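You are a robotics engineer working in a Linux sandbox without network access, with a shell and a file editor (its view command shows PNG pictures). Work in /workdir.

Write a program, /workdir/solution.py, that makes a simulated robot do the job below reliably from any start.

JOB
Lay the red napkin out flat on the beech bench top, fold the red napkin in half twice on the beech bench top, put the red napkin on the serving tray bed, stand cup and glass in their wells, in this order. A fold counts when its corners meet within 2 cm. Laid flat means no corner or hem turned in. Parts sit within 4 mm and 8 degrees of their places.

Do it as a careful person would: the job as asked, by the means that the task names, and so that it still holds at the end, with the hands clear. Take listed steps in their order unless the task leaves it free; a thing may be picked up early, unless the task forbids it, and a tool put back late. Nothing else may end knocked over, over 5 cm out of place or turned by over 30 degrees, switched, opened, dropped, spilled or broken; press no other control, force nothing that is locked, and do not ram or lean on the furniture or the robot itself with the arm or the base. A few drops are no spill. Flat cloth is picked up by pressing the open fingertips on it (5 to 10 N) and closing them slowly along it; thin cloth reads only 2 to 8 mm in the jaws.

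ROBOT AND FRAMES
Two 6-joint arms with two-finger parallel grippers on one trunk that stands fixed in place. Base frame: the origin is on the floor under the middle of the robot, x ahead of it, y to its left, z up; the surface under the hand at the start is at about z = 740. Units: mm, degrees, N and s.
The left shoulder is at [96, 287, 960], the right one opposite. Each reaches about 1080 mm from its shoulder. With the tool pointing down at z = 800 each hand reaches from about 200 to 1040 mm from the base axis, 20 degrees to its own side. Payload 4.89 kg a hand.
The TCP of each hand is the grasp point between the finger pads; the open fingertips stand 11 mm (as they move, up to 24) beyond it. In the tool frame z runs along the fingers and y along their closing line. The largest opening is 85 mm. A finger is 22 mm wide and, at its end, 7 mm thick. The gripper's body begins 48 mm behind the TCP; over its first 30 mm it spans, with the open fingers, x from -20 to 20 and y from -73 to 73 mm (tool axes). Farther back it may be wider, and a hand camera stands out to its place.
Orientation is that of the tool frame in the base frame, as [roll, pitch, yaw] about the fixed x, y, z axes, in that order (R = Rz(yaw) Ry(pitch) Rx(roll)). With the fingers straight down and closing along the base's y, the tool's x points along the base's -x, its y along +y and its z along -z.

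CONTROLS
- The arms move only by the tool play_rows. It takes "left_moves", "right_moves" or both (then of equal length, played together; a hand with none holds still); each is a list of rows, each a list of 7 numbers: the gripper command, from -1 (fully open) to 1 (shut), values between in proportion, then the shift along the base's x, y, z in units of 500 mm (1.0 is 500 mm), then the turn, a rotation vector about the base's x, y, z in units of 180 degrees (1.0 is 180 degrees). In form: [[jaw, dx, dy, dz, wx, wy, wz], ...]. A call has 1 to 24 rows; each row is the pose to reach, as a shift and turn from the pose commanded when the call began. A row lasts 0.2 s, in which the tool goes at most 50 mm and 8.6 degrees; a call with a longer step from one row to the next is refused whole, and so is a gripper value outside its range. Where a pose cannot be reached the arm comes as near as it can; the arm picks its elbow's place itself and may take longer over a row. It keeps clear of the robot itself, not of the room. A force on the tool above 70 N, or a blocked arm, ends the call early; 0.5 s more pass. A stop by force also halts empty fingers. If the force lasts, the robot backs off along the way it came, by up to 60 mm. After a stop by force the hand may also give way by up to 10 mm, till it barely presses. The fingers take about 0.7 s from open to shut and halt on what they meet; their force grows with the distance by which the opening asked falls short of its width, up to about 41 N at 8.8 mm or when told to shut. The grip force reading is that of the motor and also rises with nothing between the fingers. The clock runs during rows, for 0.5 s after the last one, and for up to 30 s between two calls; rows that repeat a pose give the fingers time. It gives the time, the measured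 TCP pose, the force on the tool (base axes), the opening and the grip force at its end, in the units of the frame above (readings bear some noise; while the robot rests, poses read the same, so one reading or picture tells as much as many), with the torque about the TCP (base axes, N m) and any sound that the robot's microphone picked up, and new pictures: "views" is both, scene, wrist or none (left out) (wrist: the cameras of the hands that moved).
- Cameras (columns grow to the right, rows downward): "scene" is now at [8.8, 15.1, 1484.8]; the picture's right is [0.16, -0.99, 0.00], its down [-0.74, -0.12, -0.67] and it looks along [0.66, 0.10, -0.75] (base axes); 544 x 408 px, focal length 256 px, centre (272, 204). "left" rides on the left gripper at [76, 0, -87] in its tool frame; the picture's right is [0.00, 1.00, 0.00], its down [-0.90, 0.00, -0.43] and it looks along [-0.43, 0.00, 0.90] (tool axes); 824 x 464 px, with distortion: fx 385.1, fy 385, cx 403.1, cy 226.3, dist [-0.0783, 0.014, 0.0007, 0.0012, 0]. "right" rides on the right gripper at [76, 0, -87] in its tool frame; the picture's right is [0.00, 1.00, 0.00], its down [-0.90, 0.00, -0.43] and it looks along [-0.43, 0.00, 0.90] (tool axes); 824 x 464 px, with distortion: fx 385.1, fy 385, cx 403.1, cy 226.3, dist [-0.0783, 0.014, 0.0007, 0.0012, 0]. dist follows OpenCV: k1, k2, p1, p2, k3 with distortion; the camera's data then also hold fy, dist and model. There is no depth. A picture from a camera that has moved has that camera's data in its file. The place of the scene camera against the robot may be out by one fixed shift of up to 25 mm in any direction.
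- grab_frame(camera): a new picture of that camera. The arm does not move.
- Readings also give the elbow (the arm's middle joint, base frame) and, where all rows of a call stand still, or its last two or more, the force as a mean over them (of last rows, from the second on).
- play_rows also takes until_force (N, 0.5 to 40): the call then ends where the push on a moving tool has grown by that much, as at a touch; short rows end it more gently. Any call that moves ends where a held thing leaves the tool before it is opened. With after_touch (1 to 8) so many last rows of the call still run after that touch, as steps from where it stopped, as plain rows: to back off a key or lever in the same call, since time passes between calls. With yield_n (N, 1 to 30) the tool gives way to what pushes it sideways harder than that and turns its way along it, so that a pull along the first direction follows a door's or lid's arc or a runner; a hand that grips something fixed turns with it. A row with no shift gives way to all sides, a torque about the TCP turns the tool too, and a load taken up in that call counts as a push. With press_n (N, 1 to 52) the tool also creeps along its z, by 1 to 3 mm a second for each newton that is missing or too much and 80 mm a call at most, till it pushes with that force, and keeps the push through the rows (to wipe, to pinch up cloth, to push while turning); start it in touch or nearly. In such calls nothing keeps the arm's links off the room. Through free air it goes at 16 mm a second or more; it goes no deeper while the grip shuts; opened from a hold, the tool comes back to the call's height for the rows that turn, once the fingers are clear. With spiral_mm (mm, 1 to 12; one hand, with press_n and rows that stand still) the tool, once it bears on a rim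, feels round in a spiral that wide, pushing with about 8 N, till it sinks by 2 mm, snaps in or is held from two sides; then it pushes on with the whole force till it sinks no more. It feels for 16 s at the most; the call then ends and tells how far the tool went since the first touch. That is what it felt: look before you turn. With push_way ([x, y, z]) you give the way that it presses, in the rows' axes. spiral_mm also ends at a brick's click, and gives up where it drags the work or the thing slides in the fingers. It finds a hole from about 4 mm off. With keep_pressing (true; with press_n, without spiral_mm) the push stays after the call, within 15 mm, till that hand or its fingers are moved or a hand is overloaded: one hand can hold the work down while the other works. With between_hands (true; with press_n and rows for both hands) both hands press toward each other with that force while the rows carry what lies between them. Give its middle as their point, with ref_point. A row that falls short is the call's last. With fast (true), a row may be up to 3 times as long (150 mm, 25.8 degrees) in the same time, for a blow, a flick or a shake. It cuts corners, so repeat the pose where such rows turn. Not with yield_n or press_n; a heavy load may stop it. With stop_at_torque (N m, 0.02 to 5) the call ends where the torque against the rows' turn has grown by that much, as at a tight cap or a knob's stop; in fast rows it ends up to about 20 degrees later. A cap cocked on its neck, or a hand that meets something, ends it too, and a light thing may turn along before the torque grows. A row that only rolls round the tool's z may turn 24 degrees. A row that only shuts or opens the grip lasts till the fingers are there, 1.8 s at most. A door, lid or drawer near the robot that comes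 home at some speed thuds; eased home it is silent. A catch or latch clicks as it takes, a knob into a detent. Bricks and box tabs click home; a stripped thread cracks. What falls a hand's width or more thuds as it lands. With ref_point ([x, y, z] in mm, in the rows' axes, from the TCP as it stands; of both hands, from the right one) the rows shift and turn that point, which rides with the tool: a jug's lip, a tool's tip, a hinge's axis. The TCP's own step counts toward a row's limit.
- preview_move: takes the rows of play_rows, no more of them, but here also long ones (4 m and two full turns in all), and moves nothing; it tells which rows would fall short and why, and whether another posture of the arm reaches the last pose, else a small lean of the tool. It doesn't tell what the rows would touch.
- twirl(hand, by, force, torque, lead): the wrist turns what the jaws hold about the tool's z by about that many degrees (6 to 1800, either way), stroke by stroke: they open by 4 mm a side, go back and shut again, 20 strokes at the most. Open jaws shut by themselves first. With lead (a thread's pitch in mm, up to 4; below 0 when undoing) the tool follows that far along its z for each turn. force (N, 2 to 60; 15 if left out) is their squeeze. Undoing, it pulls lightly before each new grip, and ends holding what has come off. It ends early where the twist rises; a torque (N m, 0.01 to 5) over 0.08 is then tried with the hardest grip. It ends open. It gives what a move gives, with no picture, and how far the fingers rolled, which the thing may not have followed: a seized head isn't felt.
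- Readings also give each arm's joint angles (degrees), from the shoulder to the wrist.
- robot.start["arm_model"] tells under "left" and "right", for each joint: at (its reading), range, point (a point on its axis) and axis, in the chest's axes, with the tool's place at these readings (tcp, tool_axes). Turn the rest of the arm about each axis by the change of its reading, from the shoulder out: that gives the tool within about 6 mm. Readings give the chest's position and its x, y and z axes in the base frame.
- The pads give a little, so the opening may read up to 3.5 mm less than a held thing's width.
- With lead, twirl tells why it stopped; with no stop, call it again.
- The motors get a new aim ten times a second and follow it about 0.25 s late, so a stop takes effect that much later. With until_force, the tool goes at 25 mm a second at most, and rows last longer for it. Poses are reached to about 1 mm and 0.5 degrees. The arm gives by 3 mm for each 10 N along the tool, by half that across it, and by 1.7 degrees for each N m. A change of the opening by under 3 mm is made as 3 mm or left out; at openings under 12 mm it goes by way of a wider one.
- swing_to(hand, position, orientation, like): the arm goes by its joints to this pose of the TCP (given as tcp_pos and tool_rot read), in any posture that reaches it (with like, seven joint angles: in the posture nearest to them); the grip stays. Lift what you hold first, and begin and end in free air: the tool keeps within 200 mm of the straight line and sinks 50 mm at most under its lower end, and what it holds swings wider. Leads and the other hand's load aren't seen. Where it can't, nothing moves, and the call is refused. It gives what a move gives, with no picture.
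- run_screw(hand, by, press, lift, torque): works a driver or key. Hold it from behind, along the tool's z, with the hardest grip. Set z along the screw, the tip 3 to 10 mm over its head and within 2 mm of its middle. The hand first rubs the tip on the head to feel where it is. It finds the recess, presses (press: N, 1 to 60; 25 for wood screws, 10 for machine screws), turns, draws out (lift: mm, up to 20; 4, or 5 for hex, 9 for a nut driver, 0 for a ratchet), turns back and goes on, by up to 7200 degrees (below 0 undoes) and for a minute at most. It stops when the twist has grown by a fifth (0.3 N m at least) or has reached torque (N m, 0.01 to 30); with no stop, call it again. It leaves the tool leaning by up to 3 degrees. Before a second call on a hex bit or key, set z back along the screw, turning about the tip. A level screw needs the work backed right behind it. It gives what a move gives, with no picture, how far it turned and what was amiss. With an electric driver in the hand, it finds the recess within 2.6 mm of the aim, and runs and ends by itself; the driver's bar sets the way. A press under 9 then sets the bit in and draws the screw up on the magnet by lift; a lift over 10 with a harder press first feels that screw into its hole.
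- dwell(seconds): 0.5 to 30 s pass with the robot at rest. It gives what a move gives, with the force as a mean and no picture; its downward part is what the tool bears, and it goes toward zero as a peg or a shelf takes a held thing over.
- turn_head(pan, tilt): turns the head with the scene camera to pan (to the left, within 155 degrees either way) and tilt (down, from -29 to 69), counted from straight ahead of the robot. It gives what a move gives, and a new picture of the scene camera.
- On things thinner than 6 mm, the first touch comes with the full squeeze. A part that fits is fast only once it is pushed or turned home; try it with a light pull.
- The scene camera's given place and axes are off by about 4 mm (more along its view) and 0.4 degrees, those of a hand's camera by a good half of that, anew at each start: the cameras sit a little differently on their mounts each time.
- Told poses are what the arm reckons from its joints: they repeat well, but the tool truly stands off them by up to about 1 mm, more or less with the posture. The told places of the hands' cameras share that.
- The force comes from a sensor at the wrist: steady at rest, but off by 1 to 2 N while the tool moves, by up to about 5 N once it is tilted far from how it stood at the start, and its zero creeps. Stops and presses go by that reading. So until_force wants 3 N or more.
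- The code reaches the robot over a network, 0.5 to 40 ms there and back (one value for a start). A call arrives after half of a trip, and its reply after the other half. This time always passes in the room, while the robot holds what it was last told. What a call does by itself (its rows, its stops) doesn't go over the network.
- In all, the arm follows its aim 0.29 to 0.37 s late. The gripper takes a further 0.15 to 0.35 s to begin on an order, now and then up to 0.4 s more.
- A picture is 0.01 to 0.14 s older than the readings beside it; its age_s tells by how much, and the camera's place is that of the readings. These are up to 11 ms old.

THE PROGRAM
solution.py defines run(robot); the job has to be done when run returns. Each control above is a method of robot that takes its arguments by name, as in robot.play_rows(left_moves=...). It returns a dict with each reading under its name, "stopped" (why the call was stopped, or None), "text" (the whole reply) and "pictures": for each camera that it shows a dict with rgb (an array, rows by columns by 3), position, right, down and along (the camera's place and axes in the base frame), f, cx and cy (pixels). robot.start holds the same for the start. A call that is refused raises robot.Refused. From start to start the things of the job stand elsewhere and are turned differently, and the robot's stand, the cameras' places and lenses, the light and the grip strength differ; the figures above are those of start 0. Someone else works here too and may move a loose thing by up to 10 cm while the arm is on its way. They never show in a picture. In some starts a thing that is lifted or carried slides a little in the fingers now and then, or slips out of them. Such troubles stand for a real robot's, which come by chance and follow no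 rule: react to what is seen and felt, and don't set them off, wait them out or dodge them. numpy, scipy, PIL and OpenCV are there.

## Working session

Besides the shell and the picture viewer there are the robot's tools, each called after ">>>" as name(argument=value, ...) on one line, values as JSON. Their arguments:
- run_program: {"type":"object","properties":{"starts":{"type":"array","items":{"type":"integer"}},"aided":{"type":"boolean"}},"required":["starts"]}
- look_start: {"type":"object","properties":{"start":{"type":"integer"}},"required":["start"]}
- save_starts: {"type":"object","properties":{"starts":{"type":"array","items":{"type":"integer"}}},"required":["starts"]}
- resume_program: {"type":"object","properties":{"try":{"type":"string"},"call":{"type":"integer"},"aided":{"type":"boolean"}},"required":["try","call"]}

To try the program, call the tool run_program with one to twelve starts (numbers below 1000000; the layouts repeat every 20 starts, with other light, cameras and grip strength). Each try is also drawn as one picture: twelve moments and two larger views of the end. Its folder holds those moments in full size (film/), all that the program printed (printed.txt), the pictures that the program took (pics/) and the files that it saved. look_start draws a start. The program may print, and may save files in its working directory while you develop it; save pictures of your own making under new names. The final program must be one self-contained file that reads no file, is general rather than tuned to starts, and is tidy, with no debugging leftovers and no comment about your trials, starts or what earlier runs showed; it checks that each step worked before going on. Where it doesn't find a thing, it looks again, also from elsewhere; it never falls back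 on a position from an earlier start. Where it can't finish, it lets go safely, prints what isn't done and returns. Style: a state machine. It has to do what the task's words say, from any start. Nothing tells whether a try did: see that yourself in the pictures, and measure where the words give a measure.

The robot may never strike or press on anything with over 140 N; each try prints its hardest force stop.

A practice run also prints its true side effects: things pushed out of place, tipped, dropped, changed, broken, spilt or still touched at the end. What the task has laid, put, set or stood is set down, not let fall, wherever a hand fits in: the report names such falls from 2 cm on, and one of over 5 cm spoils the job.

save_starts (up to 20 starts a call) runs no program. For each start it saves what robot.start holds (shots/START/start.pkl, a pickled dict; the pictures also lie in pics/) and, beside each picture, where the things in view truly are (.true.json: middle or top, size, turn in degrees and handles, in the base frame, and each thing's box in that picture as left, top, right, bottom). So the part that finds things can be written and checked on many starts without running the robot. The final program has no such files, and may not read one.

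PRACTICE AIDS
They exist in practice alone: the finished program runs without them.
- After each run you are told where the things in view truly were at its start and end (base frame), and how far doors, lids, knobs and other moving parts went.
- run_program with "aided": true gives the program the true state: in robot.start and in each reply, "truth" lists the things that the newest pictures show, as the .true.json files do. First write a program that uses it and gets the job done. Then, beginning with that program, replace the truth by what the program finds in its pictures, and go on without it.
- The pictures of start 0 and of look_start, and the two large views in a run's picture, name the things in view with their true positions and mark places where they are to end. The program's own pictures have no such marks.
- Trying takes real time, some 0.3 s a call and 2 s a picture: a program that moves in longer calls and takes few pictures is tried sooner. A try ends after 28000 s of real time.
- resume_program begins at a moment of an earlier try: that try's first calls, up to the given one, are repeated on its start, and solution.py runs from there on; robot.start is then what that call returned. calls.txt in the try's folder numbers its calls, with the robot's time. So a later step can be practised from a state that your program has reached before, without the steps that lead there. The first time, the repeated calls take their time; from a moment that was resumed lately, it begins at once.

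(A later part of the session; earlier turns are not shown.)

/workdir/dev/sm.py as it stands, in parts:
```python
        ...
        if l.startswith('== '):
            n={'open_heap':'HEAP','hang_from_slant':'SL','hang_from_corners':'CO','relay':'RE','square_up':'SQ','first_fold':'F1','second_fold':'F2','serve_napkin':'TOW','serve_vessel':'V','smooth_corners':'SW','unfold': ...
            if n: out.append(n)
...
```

```bash
cd /workdir; cat src/c_plan.py
```

```text
# ------------------------------------------------------------------ planning

class Layout:
    """What stands where on the bench."""

    def __init__(self, bench, tray, vessels):
        self.bench, self.tray, self.vessels = bench, tray, vessels

    def room(self, xy, bare=True):
        """How far the points keep from the bench's edges, the vessels and, if bare, the tray."""
        rooms = [self.bench.depth(xy)]
        rooms += [np.linalg.norm(xy - v.xy, axis=-1) - 110 for v in self.vessels]
        return np.min(rooms + [self.tray.distance(xy)] * bare, axis=0)

    def level(self, xy):
        return Tray.HEIGHT if self.tray.distance(np.asarray(xy[:2])) < 25 else 0.0

    def workplace(self):
        """The middle of the free square, big enough for the open napkin, that suits both hands best."""
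        centres = self.bench.grid(10.0).points()
        square = Grid.around((0, 0), 210, 35).points().reshape(-1, 2) + 17.5
        cover = centres[:, :, None] + square * (NAPKIN / 385)
        room = np.minimum(self.bench.depth(cover), self.tray.distance(cover) - 20).min(-1)
        cost = np.linalg.norm(centres - (600, 0), axis=-1) + 20 * np.maximum(25 - room, 0)
        return centres[np.unravel_index(np.argmin(cost), cost.shape)]


class Lay:
    """A way to lay hanging cloth down: the hands sink while they draw it forward.

    path holds (distance forward, height), from the hanging pose on;
    the trailing edge comes to lie at the distance tail. A neat lay needs bare bench throughout
    and keeps the grips as they are; a rough one needs it only under the trailing edge."""

    def __init__(self, path, tail, width, neat):
        self.path, self.tail, self.width, self.neat = path, tail, width, neat
        self.half = (path[-1][0] - tail) / 2

    def room(self, layout, centre, forward, span):
        lengthwise, crosswise = np.mgrid[-1:1:9j, -1:1:9j].reshape(2, -1, 1)
        half_width = np.where(lengthwise > 0.5, max(self.width, span), self.width) / 2
        points = centre + lengthwise * (self.half + 12) * forward + crosswise * half_width * left_of(forward)
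        bare = points if self.neat else points[lengthwise[:, 0] < -0.4]
        return min(layout.room(points, bare=False).min(), layout.room(bare).min())

    def laying(self, grips, centre, forward, turn):
        """For each hand the poses from the hanging one to the last."""
        ways = {}
        for h, p in grips.items():
            origin = centre - (self.half + self.tail) * forward + turned(p[:2] - middle_of(grips), turn)
            ways[h] = [within_reach(h, pose(origin + s * forward, z, p[3] + turn)) for s, z in self.path]
            if not self.neat:
                for q in ways[h]:
                    q[3] = np.clip(q[3], *Arm(h, q).azimuth + np.array([-150, 150]))
        return ways

    @staticmethod
    def lifting(grips, hanging, turn):
        """The poses that raise the cloth and carry it, with the hands' distance kept, to where it hangs."""
        count = 1 + int(abs(turn) / 15) * (len(grips) - 1)
        ways = {}
        for h, p in grips.items():
            ways[h] = [within_reach(h, at_height(p, 100))]
            first, last = ways[h][-1], hanging[h]
            arm_first, arm_last = p[:2] - middle_of(grips), last[:2] - middle_of(hanging)
            for t in np.arange(1, count + 1) / count:
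                bow = turned((1 - t) * arm_first + t * turned(arm_last, -turn), t * turn)
                bow -= (1 - t) * arm_first + t * arm_last
                ways[h].append(within_reach(h, shifted(first + t * (last - first), bow)))
        return ways

    def plan(self, layout, grips, start, forwards, preferred, check=None):
        """The best free place and direction, or None. forwards are the directions in which the cloth
        may be laid as it is held now, and preferred those that are liked for it in the end."""
        options, workplace = [], layout.workplace()
        span = np.ptp([p[:2] for p in grips.values()], axis=0)
        for angle in np.arange(-180, 180, 15.0):
            forward = heading(angle)
            turn = min((wrap(angle - now) for now in forwards), key=abs) if forwards else 0.0
            for offset in Grid.around((15, 15), 135, 30).points().reshape(-1, 2):
                room = self.room(layout, workplace + offset, forward, norm(span))
                if room > 5:
                    cost = (min(abs(wrap(angle - liked)) for liked in preferred) / 30 + norm(offset) / 100
                            + abs(turn) / 120 + max(25 - room, 0) / 25)
                    options.append([cost, workplace + offset, forward, turn])
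        options = sorted(options, key=lambda option: option[0])[:250]
        for option in options:
            option.append(self.laying(grips, *option[1:]))
            option[0] += max(norm(p[4:]) for way in option[4].values() for p in way) / (8 if self.neat else 20)
        for _, centre, forward, turn, laying in sorted(options, key=lambda option: option[0]):
            if not all(Arm(h, way[k]).is_possible() for h, way in laying.items() for k in (0, -1)):
                continue
            if check and not check(centre, forward):
                continue
            lifting = self.lifting(grips, {h: way[0] for h, way in laying.items()}, turn)
            if Hands.is_free(start, {h: lifting[h] + laying[h] for h in grips}, step=70.0):
                return LayPlan(lifting, laying, centre, forward)
        return None


LayPlan = collections.namedtuple("LayPlan", "lifting laying centre forward")

FROM_A_TIP = Lay(((0, 510), (30, 460), (430, 30), (480, 10)), tail=45, width=220, neat=False)
FROM_A_HEAP = Lay(((0, 400), (30, 345), (350, 30), (400, 10)), tail=45, width=330, neat=False)
FROM_A_HEM = Lay(((0, 365), (25, 328), (333, 30), (368, 6)), tail=35, width=355, neat=True)


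def stance(grips, middle, height, turn):
    """The grips, turned together and as upright as the reach allows, at another place."""
    return {h: within_reach(h, pose(middle + turned(p[:2] - middle_of(grips), turn), height, p[3] + turn))
            for h, p in grips.items()}


class Doubling:
    """The first fold. The napkin hangs from one hem before the bench's edge and is drawn over that, so that
    nothing tucks under, until the free hem lies near the edge; the held hem is then brought back onto it."""
    MARGIN, INSET = 70.0, 37.0

    def __init__(self, edge, y):
        self.edge, self.hem = edge, np.array([edge + self.MARGIN, y])
        self.corners = {h: self.hem + (0, SIDE[h] * NAPKIN / 2) for h in HANDS}

    def ground(self):
        return Grid((self.edge + 20, self.hem[1] - 180), self.hem + (260, 190), 20).points()

    def drawing(self, grips):
        """The stances up to the hanging one, and those from there until the free hem lies in its place."""
        turn = wrap(90 - bearing(grips["left"][:2] - grips["right"][:2]))
        before = np.array([self.edge - 32, self.hem[1]])
        return ([stance(grips, middle_of(grips), 100, 0), stance(grips, before, 385, turn)],
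                [stance(grips, xy, z, turn) for xy, z in (
                    (before, 200), (self.hem + (271, 0), 110), (self.hem + (185, 0), 130))])

    def landing(self, poses, corners):
        """The stances that bring the held corners down on the free ones, without stretching the hem."""
        excess = (corners["left"] - corners["right"] - poses["left"][:2] + poses["right"][:2])[1]
        inset = max(self.INSET, excess / 2 - 5)
        return [{h: within_reach(h, pose(corners[h] + (x, -SIDE[h] * inset), z, poses[h][3])) for h in HANDS}
                for x, z in ((141, 135), (61, 55), (25, 14))]

    def is_feasible(self, grips):
        stances = sum(self.drawing(grips), [])
        return Hands.is_free(grips, ways_through(stances + self.landing(stances[-1], self.corners)), step=70.0)


class Strip:
    """The doubled napkin, as the hand that is to take its near open corner has it:
    along runs from the near end to the far one, and across from the hems to the fold."""

    def __init__(self, hand, corners):
        self.hand, self.corners = hand, np.array(corners)
        self.near_open, self.near_fold, self.far_open, self.far_fold = self.corners
        self.along = unit(self.far_fold - self.near_fold + self.far_open - self.near_open)
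        self.across, self.centre = -SIDE[hand] * left_of(self.along), self.corners.mean(0)
        self.lengths = (self.corners[2:] - self.corners[:2]) @ self.along
        self.widths = (self.corners[1::2] - self.corners[::2]) @ self.across

    @classmethod
    def planned(cls, hand, corner, direction):
        along = heading(direction) * (NAPKIN + 4)
        across = -SIDE[hand] * left_of(along) / 2
        return cls(hand, [corner, corner + across, corner + along, corner + along + across])

    @classmethod
    def seen(cls, hand, quad, edge):
        """The hems face the robot. A corner that hangs over the edge follows from the other three."""
        first = int(np.argmax(quad.sides[:2] + quad.sides[2:]))
        across = max((-left_of(quad.along(k)) for k in (first, first + 2)), key=lambda outward: outward[0])
        along = SIDE[hand] * left_of(across)
        corners = [quad.corners[np.argmax(quad.corners @ (a * along + b * across))] for a in (-1, 1) for b in (-1, 1)]
        if corners[0][0] < edge + 15:
            corners[0] = corners[2] + (NAPKIN + 4) * unit(corners[1] - corners[3])
        return cls(hand, corners)

    def sliding(self, goal):
        """The stances in which both hands press on the strip and take it to the goal, and the ground that it sweeps."""
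        turn, stances, ground = wrap(bearing(goal.along) - bearing(self.along)), [], []
        border = np.linspace(self.corners, self.corners[[1, 3, 0, 2]], 12).reshape(-1, 2) - self.centre
        for share in np.linspace(0, 1, 9):
            centre = self.centre + share * (goal.centre - self.centre)
            leftward = turned(SIDE[self.hand] * self.along, share * turn)
            yaw = SIDE[self.hand] * wrap(SIDE[self.hand] * bearing(self.along) - 90) + share * turn
            stances.append({h: within_reach(h, pose(centre + SIDE[h] * 102 * leftward, 0, yaw - SIDE[h] * 90))
                            for h in HANDS})
            ground += [centre + turned(point, share * turn) for point in border]
        return stances, np.array(ground)


class PageTurn:
    """The second fold. One hand takes both layers of the corner that hangs over the bench's edge between its
    jaws, the other pinches the fold at the same end, and they turn that half over like the page of a book."""
    OVERHANG, SLANT, BITE, LEAN, GAP = 47.0, 28.0, 24.0, 45.0, 66.0
    CLOSING = ((-18, 58), (-6, 46), (0, 30), (3, 14), (5, 0), (5, 0), (5, 0), (5, 0))     # height, opening
    ARC = ((0.08, 35, 0.03), (0.25, 90, 0.25), (0.48, 150, 0.5), (0.7, 105, 0.75), (0.9, 42, 0.97), (1, 0, 1))

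    def __init__(self, strip, edge):
        self.strip, self.hand, self.helper = strip, strip.hand, other(strip.hand)
        self.side, self.overhang = SIDE[strip.hand], edge - strip.near_open[0]
        self.pointing = heading(-80 * self.side)
        self.reach = (min(25, self.overhang - 19) - self.BITE * strip.across[0]) / max(strip.along[0], 0.5)
        self.bite = strip.near_open + self.reach * strip.along + self.BITE * strip.across
        self.pinch = nearest_yaw(self.helper, pose(
            strip.near_fold + 18 * strip.along - 12 * strip.across, 0, bearing(strip.along)))
        self.pinch = within_reach(self.helper, self.pinch)

    def jaws(self, short, height, gap=GAP):
        """The leaning hand's pose, with its lower fingertip at this height and this far short of the bite."""
        (c, s), shortening = heading(self.LEAN), 13 * (gap / OPEN) ** 2.4
        return pose(self.bite + (gap / 2 * c + shortening * s - short) * self.pointing,
                    height + gap / 2 * s - shortening * c,
                    bearing(self.pointing) - 90 * self.side, self.LEAN * self.pointing)

    def approach(self):
        return [self.jaws(*place) for place in ((55, 90), (55, 20), (45, -36), (0, -36))]

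    def held(self):
        """Both hands with the cloth in their jaws, and some slack between them."""
        return {self.hand: shifted(self.jaws(0, 15, 0), 14 * self.strip.across), self.helper: self.pinch}

    def turning(self, first):
        strip, stances = self.strip, []
        pointing = bearing(strip.across) + 15 * self.side
        last = {self.hand: pose(strip.far_open + (self.BITE + V.get('lv', 2)) * strip.across - (self.reach + V.get('lu', 3)) * strip.along, 14,
                                pointing + 90 * self.side, 50 * heading(pointing)),
                self.helper: within_reach(self.helper, pose(strip.far_fold - 8 * strip.along - 24 * strip.across,
                                                            14, first[self.helper][3] - 170 * self.side))}
        for h, p in last.items():
            p[3] += np.clip(Arm(h, p).roll, -164, 164) - Arm(h, p).roll
        for share, height, turn in self.ARC:
            stances.append({h: first[h] + np.repeat([share, turn], 3) * (last[h] - first[h]) for h in HANDS})
            for p in stances[-1].values():
                p[2] = max(p[2], BENCH_Z + height)
            stances[-1][self.helper][:2] -= 15 * min(1, 8 * turn * (1 - turn)) * strip.across
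        return stances

    def leaving(self, last):
        """The stances in which the jaws open, the lower finger keeping its place, and then draw back."""
        corner, fold = last[self.hand], last[self.helper]
        pointing = unit(corner[4:])
        return [{self.hand: shifted(corner, ahead * pointing, z), self.helper: shifted(fold, up=up)}
                for ahead, z, up in ((0, 1, 2), (3, 5, 4), (6, 9, 4), (7, 10, 4), (7, 10, 4), (7, 10, 4),
                                     (-30, 16, 30), (-55, 45, 60), (-60, 80, 90))]

    def is_feasible(self):
        waiting = {self.hand: self.approach()[0], self.helper: at_height(self.pinch, 100)}
        stances = [{**waiting, self.hand: p} for p in self.approach()] + [self.held()] + self.turning(self.held())
        return (39 < self.overhang < 58 and abs(self.side * bearing(self.strip.along) - self.SLANT) < 11
                and all(Arm(h, p).is_possible() for h, p in waiting.items())
                and Hands.is_free(waiting, ways_through(stances), step=70.0, test=Arm.is_reachable))


def plan_folds(layout):
    """Where to make the first fold, and where to lay the strip for the second, with most room to spare."""
    edge, options = layout.bench.low[0], []

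    def room(ground):
        ground = ground.reshape(-1, 2)
        return layout.room(np.c_[np.maximum(ground[:, 0], edge + 60), ground[:, 1]]).min()

    doublings = [(room(d.ground()), d) for d in (Doubling(edge, y) for y in np.arange(-300, 201, 20.0))]
    for hand, y in itertools.product(HANDS, np.arange(-200, 201, 20.0)):
        goal = Strip.planned(hand, np.array([edge - PageTurn.OVERHANG, y]), SIDE[hand] * PageTurn.SLANT)
        for spare, doubling in doublings:
            if spare > 5 and abs(doubling.hem[1] - y) < 260:
                cost = (300 * (hand == "left") + abs(y + 60 * SIDE[hand]) + abs(doubling.hem[1] - y) / 4
                        + abs(doubling.hem[1]) / 4 + 4 * max(30 - spare, 0) + 4 * max(45 - room(goal.corners), 0))
                options.append((cost, doubling, goal))
    for _, doubling, goal in sorted(options, key=lambda option: option[0]):
        stances, ground = Strip.planned(goal.hand, doubling.corners[other(goal.hand)], 90 * SIDE[goal.hand]).sliding(goal)
        nearby = (Strip.planned(goal.hand, goal.near_open + (0, aside), bearing(goal.along) + turn)
                  for aside, turn in ((0, 0), (-18, 5), (18, -5)))
        if (room(ground) > 15 and all(PageTurn(strip, edge).is_feasible() for strip in nearby)
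                and Hands.is_free(stances[0], ways_through(stances), step=70.0)):
            return doubling, goal
    raise Setback("no room for the folds")


def grip_at(hand, xy, yaw, lean=(0.0, 0.0)):
    """A pose with both fingertips on the bench, leaning along the jaws if the reach needs it; or None."""
    for swing in (0, 8, -8, 16, -16, 24, -24):
        p = nearest_yaw(hand, pose(xy, 0, yaw, lean + swing * heading(yaw)))
        if all(Arm(hand, at_height(p, z)).is_possible() for z in (0, HOVER)) and Arm(hand, p).spare_reach() > 5:
            return p
    return None


def pairs_of_grips(a, b):
    """The ways in which the hands can stand at these two points, their jaws closing across the line between;
    where they stand close, they lean apart."""
    options = []
    for (left, right), turns in itertools.product(((a, b), (b, a)), itertools.product((0, 180), repeat=2)):
        inward = unit(right - left)
        for lean in (0, 6, 11, 16):
            grips = {"left": grip_at("left", left, bearing(inward) + turns[0], lean * inward),
                     "right": grip_at("right", right, bearing(-inward) + turns[1], -lean * inward)}
            room = clearance(*grips.values()) if all(p is not None for p in grips.values()) else 0
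            if room > Hands.ROOM + 5:
                cost = (sum(norm(p[4:]) for p in grips.values()) / 8 + sum(turns) / 400
                        + (right[1] - left[1]) / 300 + max(60 - room, 0) / 60)
                options.append((cost, grips))
                break
    return [grips for _, grips in sorted(options, key=lambda option: option[0])]


def hem_grips(quad, k, extra=(0.0, 0.0)):
    """Pairs of grips on side k of the napkin, a little way in from its corners."""
    shares = ((42 + extra[0]) / quad.sides[k], 1 - (42 + extra[1]) / quad.sides[k])
    return pairs_of_grips(*[quad.on_side(k, share) + 12 * left_of(quad.along(k)) for share in shares])[:4]


def way_between(a, b, allowed):
    """The shortest way from a to b, straight or with one bend, all of whose points are allowed; or None."""
    bends = np.vstack([(a + b) / 2, Grid((280, -500), (1000, 900), 25).points().reshape(-1, 2)])
    shares = np.linspace(0, 1, 30)[:, None, None]
    legs = np.concatenate([a + shares * (bends - a), bends + shares * (b - bends)])
    lengths = np.linalg.norm(bends - a, axis=1) + np.linalg.norm(bends - b, axis=1)
    lengths[~allowed(legs).all(0)] = np.inf
    return legs[:, np.argmin(lengths)] if np.isfinite(lengths.min()) else None


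def tow_ways(layout, grip, centre):
    """Ways for the fingers that draw the folded napkin by one corner onto the tray's bed, best first.
    The napkin follows like a trailer, so each is a curve that ends along one of the bed's diagonals."""
    reach, facing = norm(grip - centre), unit(grip - centre)
    t = np.linspace(0, 1, 40)[:, None]
    weights = np.hstack([(1 - t) ** 3, 3 * t * (1 - t) ** 2, 3 * t * t * (1 - t), t ** 3])
    options, bed = [], layout.tray.at(Tray.BED)
    if norm(centre - bed) < 70:
        arriving = heading(bearing(facing) + wrap(layout.tray.yaw + 45 - bearing(facing), 90))
        return [(np.linspace(grip, bed + (reach + 5) * arriving, 6), np.zeros(6))]
    for angle, first, last in itertools.product((45, 135, 225, 315), (80, 160, 300), (150, 250, 400, 550)):
        arriving, behind = heading(layout.tray.yaw + angle), 0.45 * reach
        a, b = centre - behind * facing, bed - (behind + 46) * arriving
        track = np.vstack([weights @ [a, a + first * facing, b - last * arriving, b],
                           b + np.outer([20, 40], arriving)])
        steps = np.gradient(track, axis=0)
        lengths = np.linalg.norm(steps, axis=1)
        angles = np.unwrap(np.arctan2(steps[:, 1], steps[:, 0]))
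        angles[0] += np.radians(wrap(bearing(facing) - np.degrees(angles[0])))
        ahead = np.c_[np.cos(angles), np.sin(angles)]
        fingers = track + (behind + reach) * ahead
        sharpest = np.max(np.abs(np.gradient(angles)) / lengths)
        room = min(layout.room(track + behind * ahead, bare=False).min() - 70,
                   layout.room(fingers, bare=False).min())
        if room > 0 and sharpest < 1 / 25:
            options.append((lengths.sum() + 30000 * sharpest, fingers, np.degrees(angles - angles[0])))
    return [option[1:] for option in sorted(options, key=lambda option: option[0])]


def plan_tow(layout, spot, centre, most_turn):
    """The left hand's grip at this spot of the folded napkin and its way to the tray; twice None without one."""
    for (fingers, turns), side in itertools.product(tow_ways(layout, spot, centre), (0, 180)):
        grip = grip_at("left", spot, bearing(spot - centre) + side)
        if grip is not None and np.abs(np.diff(turns)).sum() < most_turn:
            way = [within_reach("left", pose(xy, 32, grip[3] + turn)) for xy, turn in zip(fingers, turns)]
            way = way[:-2] + [at_height(way[-2], 26), at_height(way[-1], 16)]
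            if Hands.is_free({**Hands.REST, "left": grip}, {"left": way}):
                return grip, way
    return None, None


def tow_start(layout, centre, direction):
    """A free place near the folded napkin, and a direction for its closed corner, from which a short tow is possible."""
    options = []
    for offset, turn in itertools.product(Grid.around((25, 25), 175, 50).points().reshape(-1, 2), (0, 30, -30)):
        place = centre + offset
        toward = bearing(layout.tray.at(Tray.BED) - place) + turn
        if layout.room(place) > 135:
            options.append((norm(offset) + abs(turn) + abs(wrap(toward - direction)) / 2, place, toward))
    for _, place, toward in sorted(options, key=lambda option: option[0])[:40]:
        if plan_tow(layout, place + 100 * heading(toward), place, 100)[0] is not None:
            return place, toward
    raise Setback("no way onto the tray")
```

```bash
cd /workdir/dev; sed -i "s/'hang_from_slant':'SL'/'take_corner':'TC','draw_out':'DRAW','press_corner':'PR'/" sm.py; python3 sm.py 098; grep -h variant ../runs/098*/log.txt | sort | uniq -c; grep -l '"top"\|top.: 48' ../runs/098*/log.txt
```

```text
2000 T646.8: [0.37] HEAP [0.37] HEAP (2.4/2.8) [0.77] RE (2.4/2.0) [0.99 s338 b7 d14 x13] F1 (2.4/2.4) <1 3.3 53.3> [0.42] HEAP (3.2/7.2) [0.46] HEAP (2.4/3.2) [0.56] RE (2.4/2.8) [0.89 s296 b7 d52 x29] RE (2.8/2.0) [0.98 s339 b6 d16 x12] RE (2.4/2.4) [0.98 s341 b5 d12 x15] F1 (2.0/2.4) <1 1.4 7.3> <1 2.4 30.1> TC (2.4) F2 (10.8/2.0) PR <2 11.1 23. 37.7> <2 12.2 15.3 33.9> TOW (3.2) <D 12.4 19.2 34.8> [7.4 8.8] along/left [-6. -9.8] turn 4.1 beyond -12 V [0.9 0.3] V [-0.6 -0.3] V
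2001 T363.1: !hasmoved !itwas [0.37] HEAP (2.3/10.1) [0.85] RE (2.3/2.3) [1.00 s346 b7 d16 x15] F1 (2.3/2.0) <1 4.6 9.8> <1 11.9 14.9> TC !itsaim <1 11.9 14.9> TC !itsaim <1 11.9 14.9> TC !itsaim
2002 T409.4: [0.37] HEAP [0.36] HEAP (3.2/2.4) [0.85 s272 b6 d22 x49] RE (2.4/2.4) [0.99 s341 b4 d15 x26] F1 (2.0/2.4) <1 9.5 14.9> <1 16.3 29.6> TC (2.0) F2 (4.4/2.0) PR <2 4.2 7.9 19.7> <2 5.1 12.2 21.4> TOW (3.6) <D 12.6 16.2 35.7> [-9.7 3.4] along/left [-3. 9.8] turn 1.5 beyond -9 V [-0.6 -0.3] V [-0.6 -0.5] V
2003 T439.2: !notfound [0.36] HEAP [0.37] HEAP (3.2/2.4) [0.83] RE (2.4/2.4) [0.99 s342 b7 d16 x9] F1 (1.9/1.9) <1 6.4 8.4> <1 7.9 22.9> TC (1.9) F2 (1.9/1.9) PR <2 11.2 17.4 41.7> <2 11.2 13.6 35.6> TOW (3.2) <D 6.1 13.8 35.6> [-2.9 0.8] along/left [0.5 3. ] turn 4.9 beyond -17 V [0. 0.8] V !slip V [-0.7 0.2] V
2008 T453.8: !hasmoved !itwas [0.36] HEAP (3.2/2.6) [0.71] RE (3.2/2.6) [0.84] RE (2.9/2.6) [0.97 s336 b10 d15 x8] SW [0.97 s340 b9 d16 x10] RE (2.6/2.6) [0.99 s338 b4 d11 x17] F1 (1.9/1.9) <1 11.9 14.2> <1 12.9 27.3> TC !itsaim <1 12.9 27.3> TC !itsaim <1 12.9 27.3> TC !itsaim
2009 T575.4: [0.37] HEAP !FORCE [0.35] HEAP [0.35] HEAP (4.8/5.3) [0.37] HEAP (8.1/4.8) [0.84] RE (2.0/2.8) [0.98 s330 b5 d16 x0] RE (7.6/2.5) [0.99 s336 b5 d11 x4] F1 (2.0/2.0) <1 12.5 19.6> <1 12.5 42.6> TC (2.5) F2 (2.0/2.5) PR <2 7.1 23.1 36.1> <2 2.4 15.2 30.1> TOW <2 3.3 15.3 29.4> TOW (3.1) <D 9.2 16.1 41.1> [-1.5 0.3] along/left [-0.3 1.5] turn 2.3 beyond -18 V !hasmoved V !itwas V !slip V [0.8 1.1] V [0.7 0.2] V
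2010 T820.1: !hasmoved !itwas [0.38] HEAP [0.37] HEAP DRAW (7.6) [0.31] HEAP (2.7/2.3) [0.29] HEAP (7.1/4.4) [0.41] HEAP (2.3/2.3) [0.91 s282 b5 d14 x22] RE (2.3/2.3) [0.98 s332 b4 d9 x16] F1 (2.3/2.3) <1 13.9 25.1> <1 14. 30.4> TC (2.1) F2 (6.1/2.1) !slip [0.29] HEAP (2.7/3.1) [0.26] HEAP (4.0/4.0) [0.32] HEAP (2.3/4.8) [0.49] HEAP (3.1/4.4) [0.58] RE (2.1/2.7) [0.97 s340 b4 d21 x1] RE (2.3/2.1) [0.99 s338 b4 d13 x17] F1 (2.7/2.7) <1 12.8 13.1> <1 13. 36.6> TC (2.1) F2 (4.8/2.3) PR
2011 T809.8: [0.36] HEAP (3.0/8.4) [0.80] RE (1.9/2.3) [0.98 s348 b12 d17 x14] SW [0.98 s349 b9 d17 x15] RE (2.7/2.3) [0.97 s342 b16 d27 x26] RE (1.9/2.3) [0.99 s346 b7 d15 x12] F1 (2.3/2.3) <1 5. 14.5> <1 14.6 14.9> TC !itsaim <1 14.6 14.9> TC !itsaim <1 14.6 14.9> TC !itsaim <1 14.6 14.9> TC !itsaim <1 14.6 14.9> [0.48] HEAP (4.2/9.5) [0.63] RE (1.9/2.7) [0.97 s330 b3 d12 x4] RE (1.9/1.9) [0.92 s327 b4 d15 x17] RE (1.9/1.9) [0.96 s336 b5 d36 x13] RE (2.3/2.3) [0.96 s334 b4 d13 x16] RE (1.9/2.3) [0.96 s334 b5 d39 x10] RE (2.3/1.9) [0.97 s338 b3 d14 x19] HEAP (1.9/1.9) [0.99 s334 b4 d10 x29] F1 (1.9/1.9) <1 15.6 32.>
2012 T809.3: !notgripped !itwas [0.37] HEAP (3.3/2.4) [0.82] RE (2.4/3.3) [0.98 s340 b14 d18 x42] SW [0.98 s341 b6 d15 x30] RE (2.4/2.9) [0.99 s342 b10 d19 x36] SW [0.99 s349 b6 d18 x20] F1 (2.4/2.0) <1 10.8 16.2> <1 14.5 16.3> TC (2.0) F2 (2.0/2.4) !FORCE [0.27] HEAP DRAW (2.9) [0.24] HEAP (9.2/2.0) [0.28] HEAP (2.4/4.4) [0.26] HEAP DRAW !hasmoved [0.25] HEAP DRAW (3.5) [0.27] HEAP (10.3/2.0) [0.49] HEAP (2.9/2.4) [0.90 s327 b4 d13 x31] RE (2.0/2.0) [0.97 s338 b48 d76 x25] RE (2.0/2.9) [0.84] RE (2.4/2.0) [0.96 s322 b10 d13 x32] SW
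2014 T667.4: [0.35] HEAP (3.2/2.5) [0.82] RE (2.2/2.5) [0.96 s334 b3 d70 x15] RE (2.2/3.6) [0.97 s336 b4 d16 x21] RE (2.5/2.5) [0.97 s258 b4 d10 x77] RE (2.2/2.2) [0.98 s280 b3 d9 x58] RE (2.5/2.2) [0.90 s242 b40 d115 x54] RE (2.5/2.2) [0.92 s314 b10 d12 x3] HEAP (3.2/2.5) [0.98 s324 b9 d22 x25] F1 (3.6/3.2) <1 7.7 12.4> <1 6.2 20.2> <1 8.1 26.8> <1 7.7 22.2> TC (2.5) F2 (2.5/2.2) PR <2 4.5 8.1 38.2> <2 4.1 11.2 36.9> TOW (7.2) <D 0. 27.7 57.> [18. -4.9] along/left [-10.3 -15.6] turn 2.9 beyond -3 V [0.4 0.9] V [0.3 0.1] V
2017 T436.5: [0.37] HEAP [0.36] HEAP (2.4/10.0) [0.83] RE (2.4/2.4) [1.00 s344 b6 d15 x18] F1 (2.8/3.6) <1 13. 21.4> <1 13.1 33.1> TC (2.8) F2 (2.0/2.8) PR <2 15. 17.5 22.3> <2 10.3 12.4 21.1> TOW (6.8) <D 7.7 18.3 26.3> [ 1. -2.3] along/left [-1.7 -1.8] turn 2.4 beyond -18 V [ 0.7 -0.2] V [-0.2 -0.7] V
2018 T814.9: [0.38] HEAP (3.1/2.8) [0.85] RE (2.0/2.0) [1.01 s354 b8 d20 x21] SW [1.01 s347 b5 d17 x22] F1 (2.5/2.0) <1 5.4 12.> <1 14. 18.5> <1 13. 22.> TC (2.0) F2 (2.0/0.0) !onnothing F2 (2.0/0.8) !onnothing F2 (2.0/0.0) !onnothing [0.49] HEAP (2.8/2.0) [0.68] RE (2.5/2.8) [0.98 s329 b5 d12 x11] RE (2.5/2.5) [0.99 s332 b13 d9 x32] SW [1.00 s347 b12 d17 x8] RE (2.8/2.0) [0.97 s327 b7 d10 x12] RE (2.5/2.0) [0.99 s335 b6 d10 x29] F1 (2.5/2.0) <1 29.8 41.1> <1 40.4 44.5> TC (2.5) F2 (2.5/2.5) PR <2 19.5 33.4 46.> <2 13.4 34.7 46.> TOW <2 13.9 31.6 51.> TOW (3.6) <D 15.3 26.2 54.1> [0.23] HEAP DRAW (0.8) !onnothing [0.23] HEAP DRAW (3.1)
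      6 variant {'limit': 800, 'setbacks': 4, 'top': 48, 'tin': 17}
      6 variant {'limit': 800, 'setbacks': 4}
../runs/098_start2000/log.txt
../runs/098_start2003/log.txt
../runs/098_start2009/log.txt
../runs/098_start2010/log.txt
../runs/098_start2011/log.txt
../runs/098_start2018/log.txt
```

```bash
cd /workdir; cat src/a_motion.py
```

```text
import collections
import contextlib
import itertools

import cv2
import numpy as np
from scipy import ndimage, optimize
from scipy.spatial.distance import cdist
from scipy.spatial.transform import Rotation

HANDS = ("left", "right")
SIDE = {"left": 1, "right": -1}
BENCH_Z = 740.0
TIP = 24.0          # from the TCP to the ends of the shut fingers
OPEN = 85.0
NAPKIN = 350.0      # the length of its hems
HOVER = 60.0        # from where the fingers come down on cloth
UP = np.array([0.0, 0.0, 1.0])


class Setback(Exception):
    """A step did not work; the state machine looks again and decides anew."""


class Missed(Setback):
    """A pinch came up empty and has been opened again."""


# ------------------------------------------------------------------ geometry

def unit(v):
    v = np.asarray(v, float)
    return v / max(np.linalg.norm(v), 1e-9)


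def norm(v):
    return float(np.linalg.norm(v))


def bearing(v):
    return float(np.degrees(np.arctan2(v[1], v[0])))


def heading(degrees):
    return np.array([np.cos(np.radians(degrees)), np.sin(np.radians(degrees))])


def left_of(v):
    return np.array([-v[1], v[0]])


def wrap(degrees, period=360.0):
    return (degrees + period / 2) % period - period / 2


def other(hand):
    return HANDS[hand == "left"]


def pose(xy, height, yaw, lean=(0.0, 0.0)):
    """A hand's pose: where the shut fingertips are (height over the bench), the way its
    camera faces (the jaws close across it), and the degrees the fingertips swing along x and y."""
    return np.array([xy[0], xy[1], BENCH_Z + height, yaw, lean[0], lean[1]], float)


def shifted(p, xy=(0.0, 0.0), up=0.0):
    return p + [xy[0], xy[1], up, 0, 0, 0]


def at_height(p, height):
    return shifted(p, up=BENCH_Z + height - p[2])


def height_of(p):
    return p[2] - BENCH_Z


def middle_of(poses):
    return np.mean([p[:2] for p in poses.values()], axis=0)


def ways_through(stances):
    """For each hand its poses, from a list of both hands' poses."""
    return {h: [stance[h] for stance in stances] for h in stances[0]}


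def turned(v, degrees):
    c, s = heading(degrees)
    return c * v + s * left_of(v)


def tool_axes(p):
    c, s = heading(p[3])
    upright = np.array([[-c, -s, 0.0], [-s, c, 0.0], [0.0, 0.0, -1.0]])
    return cv2.Rodrigues(np.radians([p[5], -p[4], 0.0]))[0] @ upright


# ------------------------------------------------------------------ the arms' shape

class Arm:
    """Where the links of one arm stand for a pose of its hand."""
    UPPER, FORE, OFFSET, WRIST, TOOL = 425.0, 392.0, 134.0, 100.0, 242.0
    SILL_Z, SILL_DEPTH = 960.0, 65.0
    walls = np.array([np.inf, np.inf])      # behind the bench and to its left, once it has been seen

    def __init__(self, hand, p):
        self.side, self.p, self.axes = SIDE[hand], p, tool_axes(p)
        self.base = self.base_of(hand)
        z = self.axes[:, 2]
        self.wrist = p[:3] - (TIP + self.TOOL) * z
        out = (self.wrist - self.base)[:2]
        self.azimuth = bearing(out) + self.side * np.degrees(
            np.arcsin(min(1.0, self.OFFSET / norm(out))))
        c, s = heading(self.azimuth)
        self.ahead, self.across = np.array([c, s, 0.0]), np.array([-s, c, 0.0])
        self.knuckle = unit([-z[2] * c, -z[2] * s, z[0] * c + z[1] * s])
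        end = self.wrist - self.WRIST * self.knuckle - self.base
        self.span = np.array([end @ self.ahead, end[2]])
        roll = bearing([-self.axes[:, 0] @ self.knuckle, self.axes[:, 1] @ -self.knuckle])
        self.roll = p[3] - self.azimuth + wrap(roll - p[3] + self.azimuth)

    @staticmethod
    def base_of(hand):
        return np.array([60.0, 420.0 * SIDE[hand], 960.0])

    def spare_reach(self):
        return min(self.UPPER + self.FORE - 8 - norm(self.span), self.span[0] - 170)

    def is_reachable(self):
        return self.spare_reach() >= 0 and abs(self.roll) <= 171 and self.clears_walls()

    def is_possible(self):
        """Whether the pose is reachable with the gripper's body and camera well above the bench."""
        x, y, z = self.axes[2]
        lowest = min(80 * x - 125 * z - 20 * abs(y) - 32, -80 * z - 52 * abs(y) - 20)
        return height_of(self.p) + lowest > 16 and self.is_reachable()

    def clears_walls(self):
        if np.all(self.wrist[:2] < self.walls - 330):
            return True
        centres, radii = self.spheres()
        room = self.walls - centres[:, :2] - radii[:, None]
        room[np.abs(centres[:, 2] - self.SILL_Z) < radii + 45, 1] -= self.SILL_DEPTH
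        return room.min() > 15

    def spheres(self):
        """Centres and radii of balls that together cover the forearm, wrist, gripper and camera."""
        x, y, z = self.axes.T
        d = min(norm(self.span), self.UPPER + self.FORE)
        rise = bearing(self.span) + np.degrees(np.arccos(np.clip(
            (d * d + self.UPPER ** 2 - self.FORE ** 2) / (2 * d * self.UPPER), -1, 1)))
        c, s = heading(rise)
        elbow = self.base + self.UPPER * (c * self.ahead + s * UP)
        inward = -self.side * self.across
        end = self.base + self.span[0] * self.ahead + self.span[1] * UP
        joint, tip = end + self.OFFSET * inward, self.p[:3]
        rods = [(elbow, elbow + 150 * inward, 60, 4), (elbow, end, 46, 10),
                (end - 25 * inward, joint, 44, 5), (joint - 25 * self.knuckle, self.wrist, 44, 4),
                (self.wrist - 25 * z, tip - 115 * z, 44, 6),
                (tip - 80 * z - 52 * y, tip - 80 * z + 52 * y, 24, 4),
                (tip - 40 * z - 35 * y, tip - 40 * z + 35 * y, 18, 3),
                (tip - 125 * z + 80 * x - 20 * y, tip - 125 * z + 80 * x + 20 * y, 32, 2)]
        centres = [a + (b - a) * np.linspace(0, 1, n)[:, None] for a, b, _, n in rods]
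        return np.vstack(centres), np.concatenate([[r] * n for _, _, r, n in rods])


def clearance(left, right):
    (a, ra), (b, rb) = Arm("left", left).spheres(), Arm("right", right).spheres()
    return float((cdist(a, b) - ra[:, None] - rb).min())


def room_beside(hand, p, poses):
    """The clearance between the arms with this hand at p and the other one where poses has it."""
    return clearance(**{**poses, hand: p})


def within_reach(hand, p, most=40.0):
    """The pose itself, or with the fingers swung as far as the arm needs to get there and keep off the wall."""
    swings = np.arange(0.0, most + 1, 4.0)[:, None]
    out = p[:2] - Arm.base_of(hand)[:2]
    reaching = p + swings * np.r_[0, 0, 0, 0, unit(out) * np.sign(norm(out) - 500)]
    p = next((q for q in reaching if Arm(hand, q).spare_reach() >= 6), p)
    return next((q for q in p + swings * [0, 0, 0, 0, 0, 1] if Arm(hand, q).clears_walls()), p)


def nearest_yaw(hand, p, period=360.0, prefer=None):
    """The same grip, turned by whole periods so that the wrist stays within its range."""
    middle = Arm(hand, p).azimuth
    yaws = [y for y in p[3] + period * np.arange(-8, 9) if abs(y - middle) <= 162]
    prefer = middle if prefer is None else prefer
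    q = p.copy()
    q[3] = min(yaws, key=lambda y: abs(y - prefer)) if yaws else middle + wrap(p[3] - middle)
    return q


def looking_down(xy, height, yaw, back=12.0):
    """The pose that holds the hand's camera at this height over xy, with the fingers swung back out of its view."""
    p = pose(xy, height, yaw, -back * heading(yaw))
    p[:3] -= tool_axes(p) @ [76.0, 0.0, -87.0 - TIP]
    return p


# ------------------------------------------------------------------ moving

class Hands:
    """Moves both hands along straight legs, after checking reach and the room between the arms."""
    ROOM, TRAVEL_HEIGHT = 15.0, 120.0
    REST = {h: pose((430, 480 * SIDE[h]), 320, 0) for h in HANDS}

    def __init__(self, robot):
        self.robot, self.reading = robot, dict(robot.start)
        self.jaw = {h: min(self.gap(h), OPEN) if self.gap(h) > 12 else 0.0 for h in HANDS}
        self.holding = {h: None for h in HANDS}
        self.mounting = {h: np.zeros(4) for h in HANDS}

    def call(self, control, **arguments):
        try:
            reply = getattr(self.robot, control)(**arguments)
        except self.robot.Refused as refusal:
            raise Setback(f"refused: {refusal}") from None
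        self.reading.update(reply)
        return reply

    def gap(self, hand):
        return self.reading[hand + "_finger_gap"]

    def force(self, hand):
        return np.array(self.reading[hand + "_force"], float)

    def pose(self, hand):
        axes = Rotation.from_euler("xyz", self.reading[hand + "_tool_rot"], degrees=True).as_matrix()
        z = axes[:, 2]
        lean = unit(z[:2]) * np.degrees(np.arccos(np.clip(-z[2], -1, 1)))
        upright = cv2.Rodrigues(np.radians([-lean[1], lean[0], 0.0]))[0] @ axes
        p = np.r_[self.reading[hand + "_tcp_pos"] + TIP * z, bearing(-upright[:, 0]), lean]
        arm = Arm(hand, p)
        p[3] += wrap(arm.roll) - arm.roll
        return p

    def poses(self):
        return {h: self.pose(h) for h in HANDS}

    def picture(self, hand):
        picture = Picture(self.call("grab_frame", camera=hand)["pictures"][hand], self.mounting[hand])
        picture.hide_fingers(self.gap(hand))
        picture.hide_arm(Arm(other(hand), self.pose(other(hand))))
        return picture

    @staticmethod
    def rows(start, ways, step):
        """For each hand the poses, row by row, that lead from start through its waypoints."""
        rows, last = {h: [] for h in ways}, dict(start)
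        for goals in zip(*ways.values()):
            changes = {h: goal - last[h] for h, goal in zip(ways, goals)}
            count = int(np.ceil(max(max((norm(c[:3]) + 0.42 * norm(c[4:])) / step,
                                        (abs(c[3]) + norm(c[4:])) / 7.5, 1) for c in changes.values())))
            for h, change in changes.items():
                rows[h] += [last[h] + change * k / count for k in range(1, count + 1)]
                last[h] = rows[h][-1]
        return rows

    @classmethod
    def is_free(cls, start, ways, step=45.0, test=Arm.is_possible):
        rows = cls.rows(start, ways, step)
        least = min(cls.ROOM, clearance(start["left"], start["right"]) - 1)
        for poses in zip(*rows.values()):
            now = {**start, **dict(zip(rows, poses))}
            if not all(norm(now[h] - start[h]) < 25 or test(Arm(h, now[h])) for h in rows):
                return False
            if clearance(now["left"], now["right"]) < least:
                return False
        return True

    def play(self, rows, gaps, **options):
        """Plays rows of poses and openings; tells whether a touch ended them."""
        total = len(next(iter(rows.values())))
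        for first in range(0, total, 24):
            moves = {}
            for h in rows:
                now = self.pose(h)
                axes = tool_axes(now)
                moves[h + "_moves"] = []
                for p, gap in zip(rows[h][first:first + 24], gaps[h][first:first + 24]):
                    goal = tool_axes(p)
                    shift = (p[:3] - TIP * goal[:, 2]) - (now[:3] - TIP * axes[:, 2])
                    turn = Rotation.from_matrix(goal @ axes.T).as_rotvec()
                    moves[h + "_moves"].append([1 - 2 * gap / OPEN, *shift / 500, *turn / np.pi])
                    self.jaw[h] = gap
            reply = self.call("play_rows", **moves, **options)
            if reply["stopped"] and "until_force" in options:
                return True
            if "left the tool" in str(reply["stopped"]) and not any(self.holding.values()):
                rest = first + np.argmin(sum(cdist([self.pose(h)], rows[h][first:first + 24]) for h in rows))
                return self.play(*[{h: part[h][rest:] for h in rows} for part in (rows, gaps)], **options)
            if reply["stopped"]:
                raise Setback(f"stopped: {reply['stopped']}")
            if any(norm(self.pose(h)[:2] - rows[h][:first + 24][-1][:2]) > 15 for h in rows):
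                raise Setback("a hand fell short of its aim")
        return False

    def move(self, ways, step=42.0, gap=None, short=False, **options):
        """Takes each hand named in ways through its list of poses; a short move up or down is always made."""
        start = self.poses()
        if not short and not self.is_free(start, ways):
            log('NOT FREE', start, ways)  #dev
            raise Setback("the way is out of reach or too near the other arm")
        rows = self.rows(start, ways, step)
        gaps = {h: [self.jaw[h] if gap is None else gap] * len(rows[h]) for h in rows}
        return self.play(rows, gaps, **options)

    def overhead(self, hand, first, last, bend):
        """Up, across and down; with a bend, the arm swings round at its first or its last reach."""
        ends = [at_height(p, max(height_of(p), self.TRAVEL_HEIGHT)) for p in (first, last)]
        if bend is not None:
            base, via = Arm.base_of(hand)[:2], np.mean(ends, axis=0)
            via[:2] = base + norm(ends[bend][:2] - base) * unit(ends[1 - bend][:2] - base)
            ends.insert(1, via)
        return [within_reach(hand, p) for p in ends] + [last]

    def route(self, goals, start=None):
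        """The moves that take empty hands to their goals, high over the bench; None if there are none."""
        start = start or self.poses()
        idle = {h: self.REST[h] for h in HANDS if h not in goals and not self.holding[h]}
        rests = {h: self.REST[h] for h in goals}
        singly = [{h: goal} for h, goal in goals.items()]
        orders = [[goals], [{**goals, **idle}], [idle, goals], singly, singly[::-1],
                  [{**rests, **idle}, goals], [rests, *singly], [rests, *singly[::-1]]]
        for bend, order in itertools.product((None, 0, 1), orders):
            now, moves = dict(start), []
            for stage in filter(None, order):
                moves.append({h: self.overhead(h, now[h], goal, bend) for h, goal in stage.items()})
                if not self.is_free(now, moves[-1]):
                    break
                now.update(stage)
            else:
                return moves
        return None

    def travel(self, goals, gap=OPEN):
        moves = self.route(goals)
        if moves is None:
            log('NO ROUTE', self.poses(), goals)  #dev
            raise Setback("no free way for the hands")
        for ways in moves:
            self.move(ways, step=48.0, gap=gap)

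    def grip(self, hands, openings, **options):
        """Runs the jaws through these openings where the hands stand."""
        return self.play({h: [self.pose(h)] * len(openings) for h in hands},
                         {h: list(openings) for h in hands}, **options)
```

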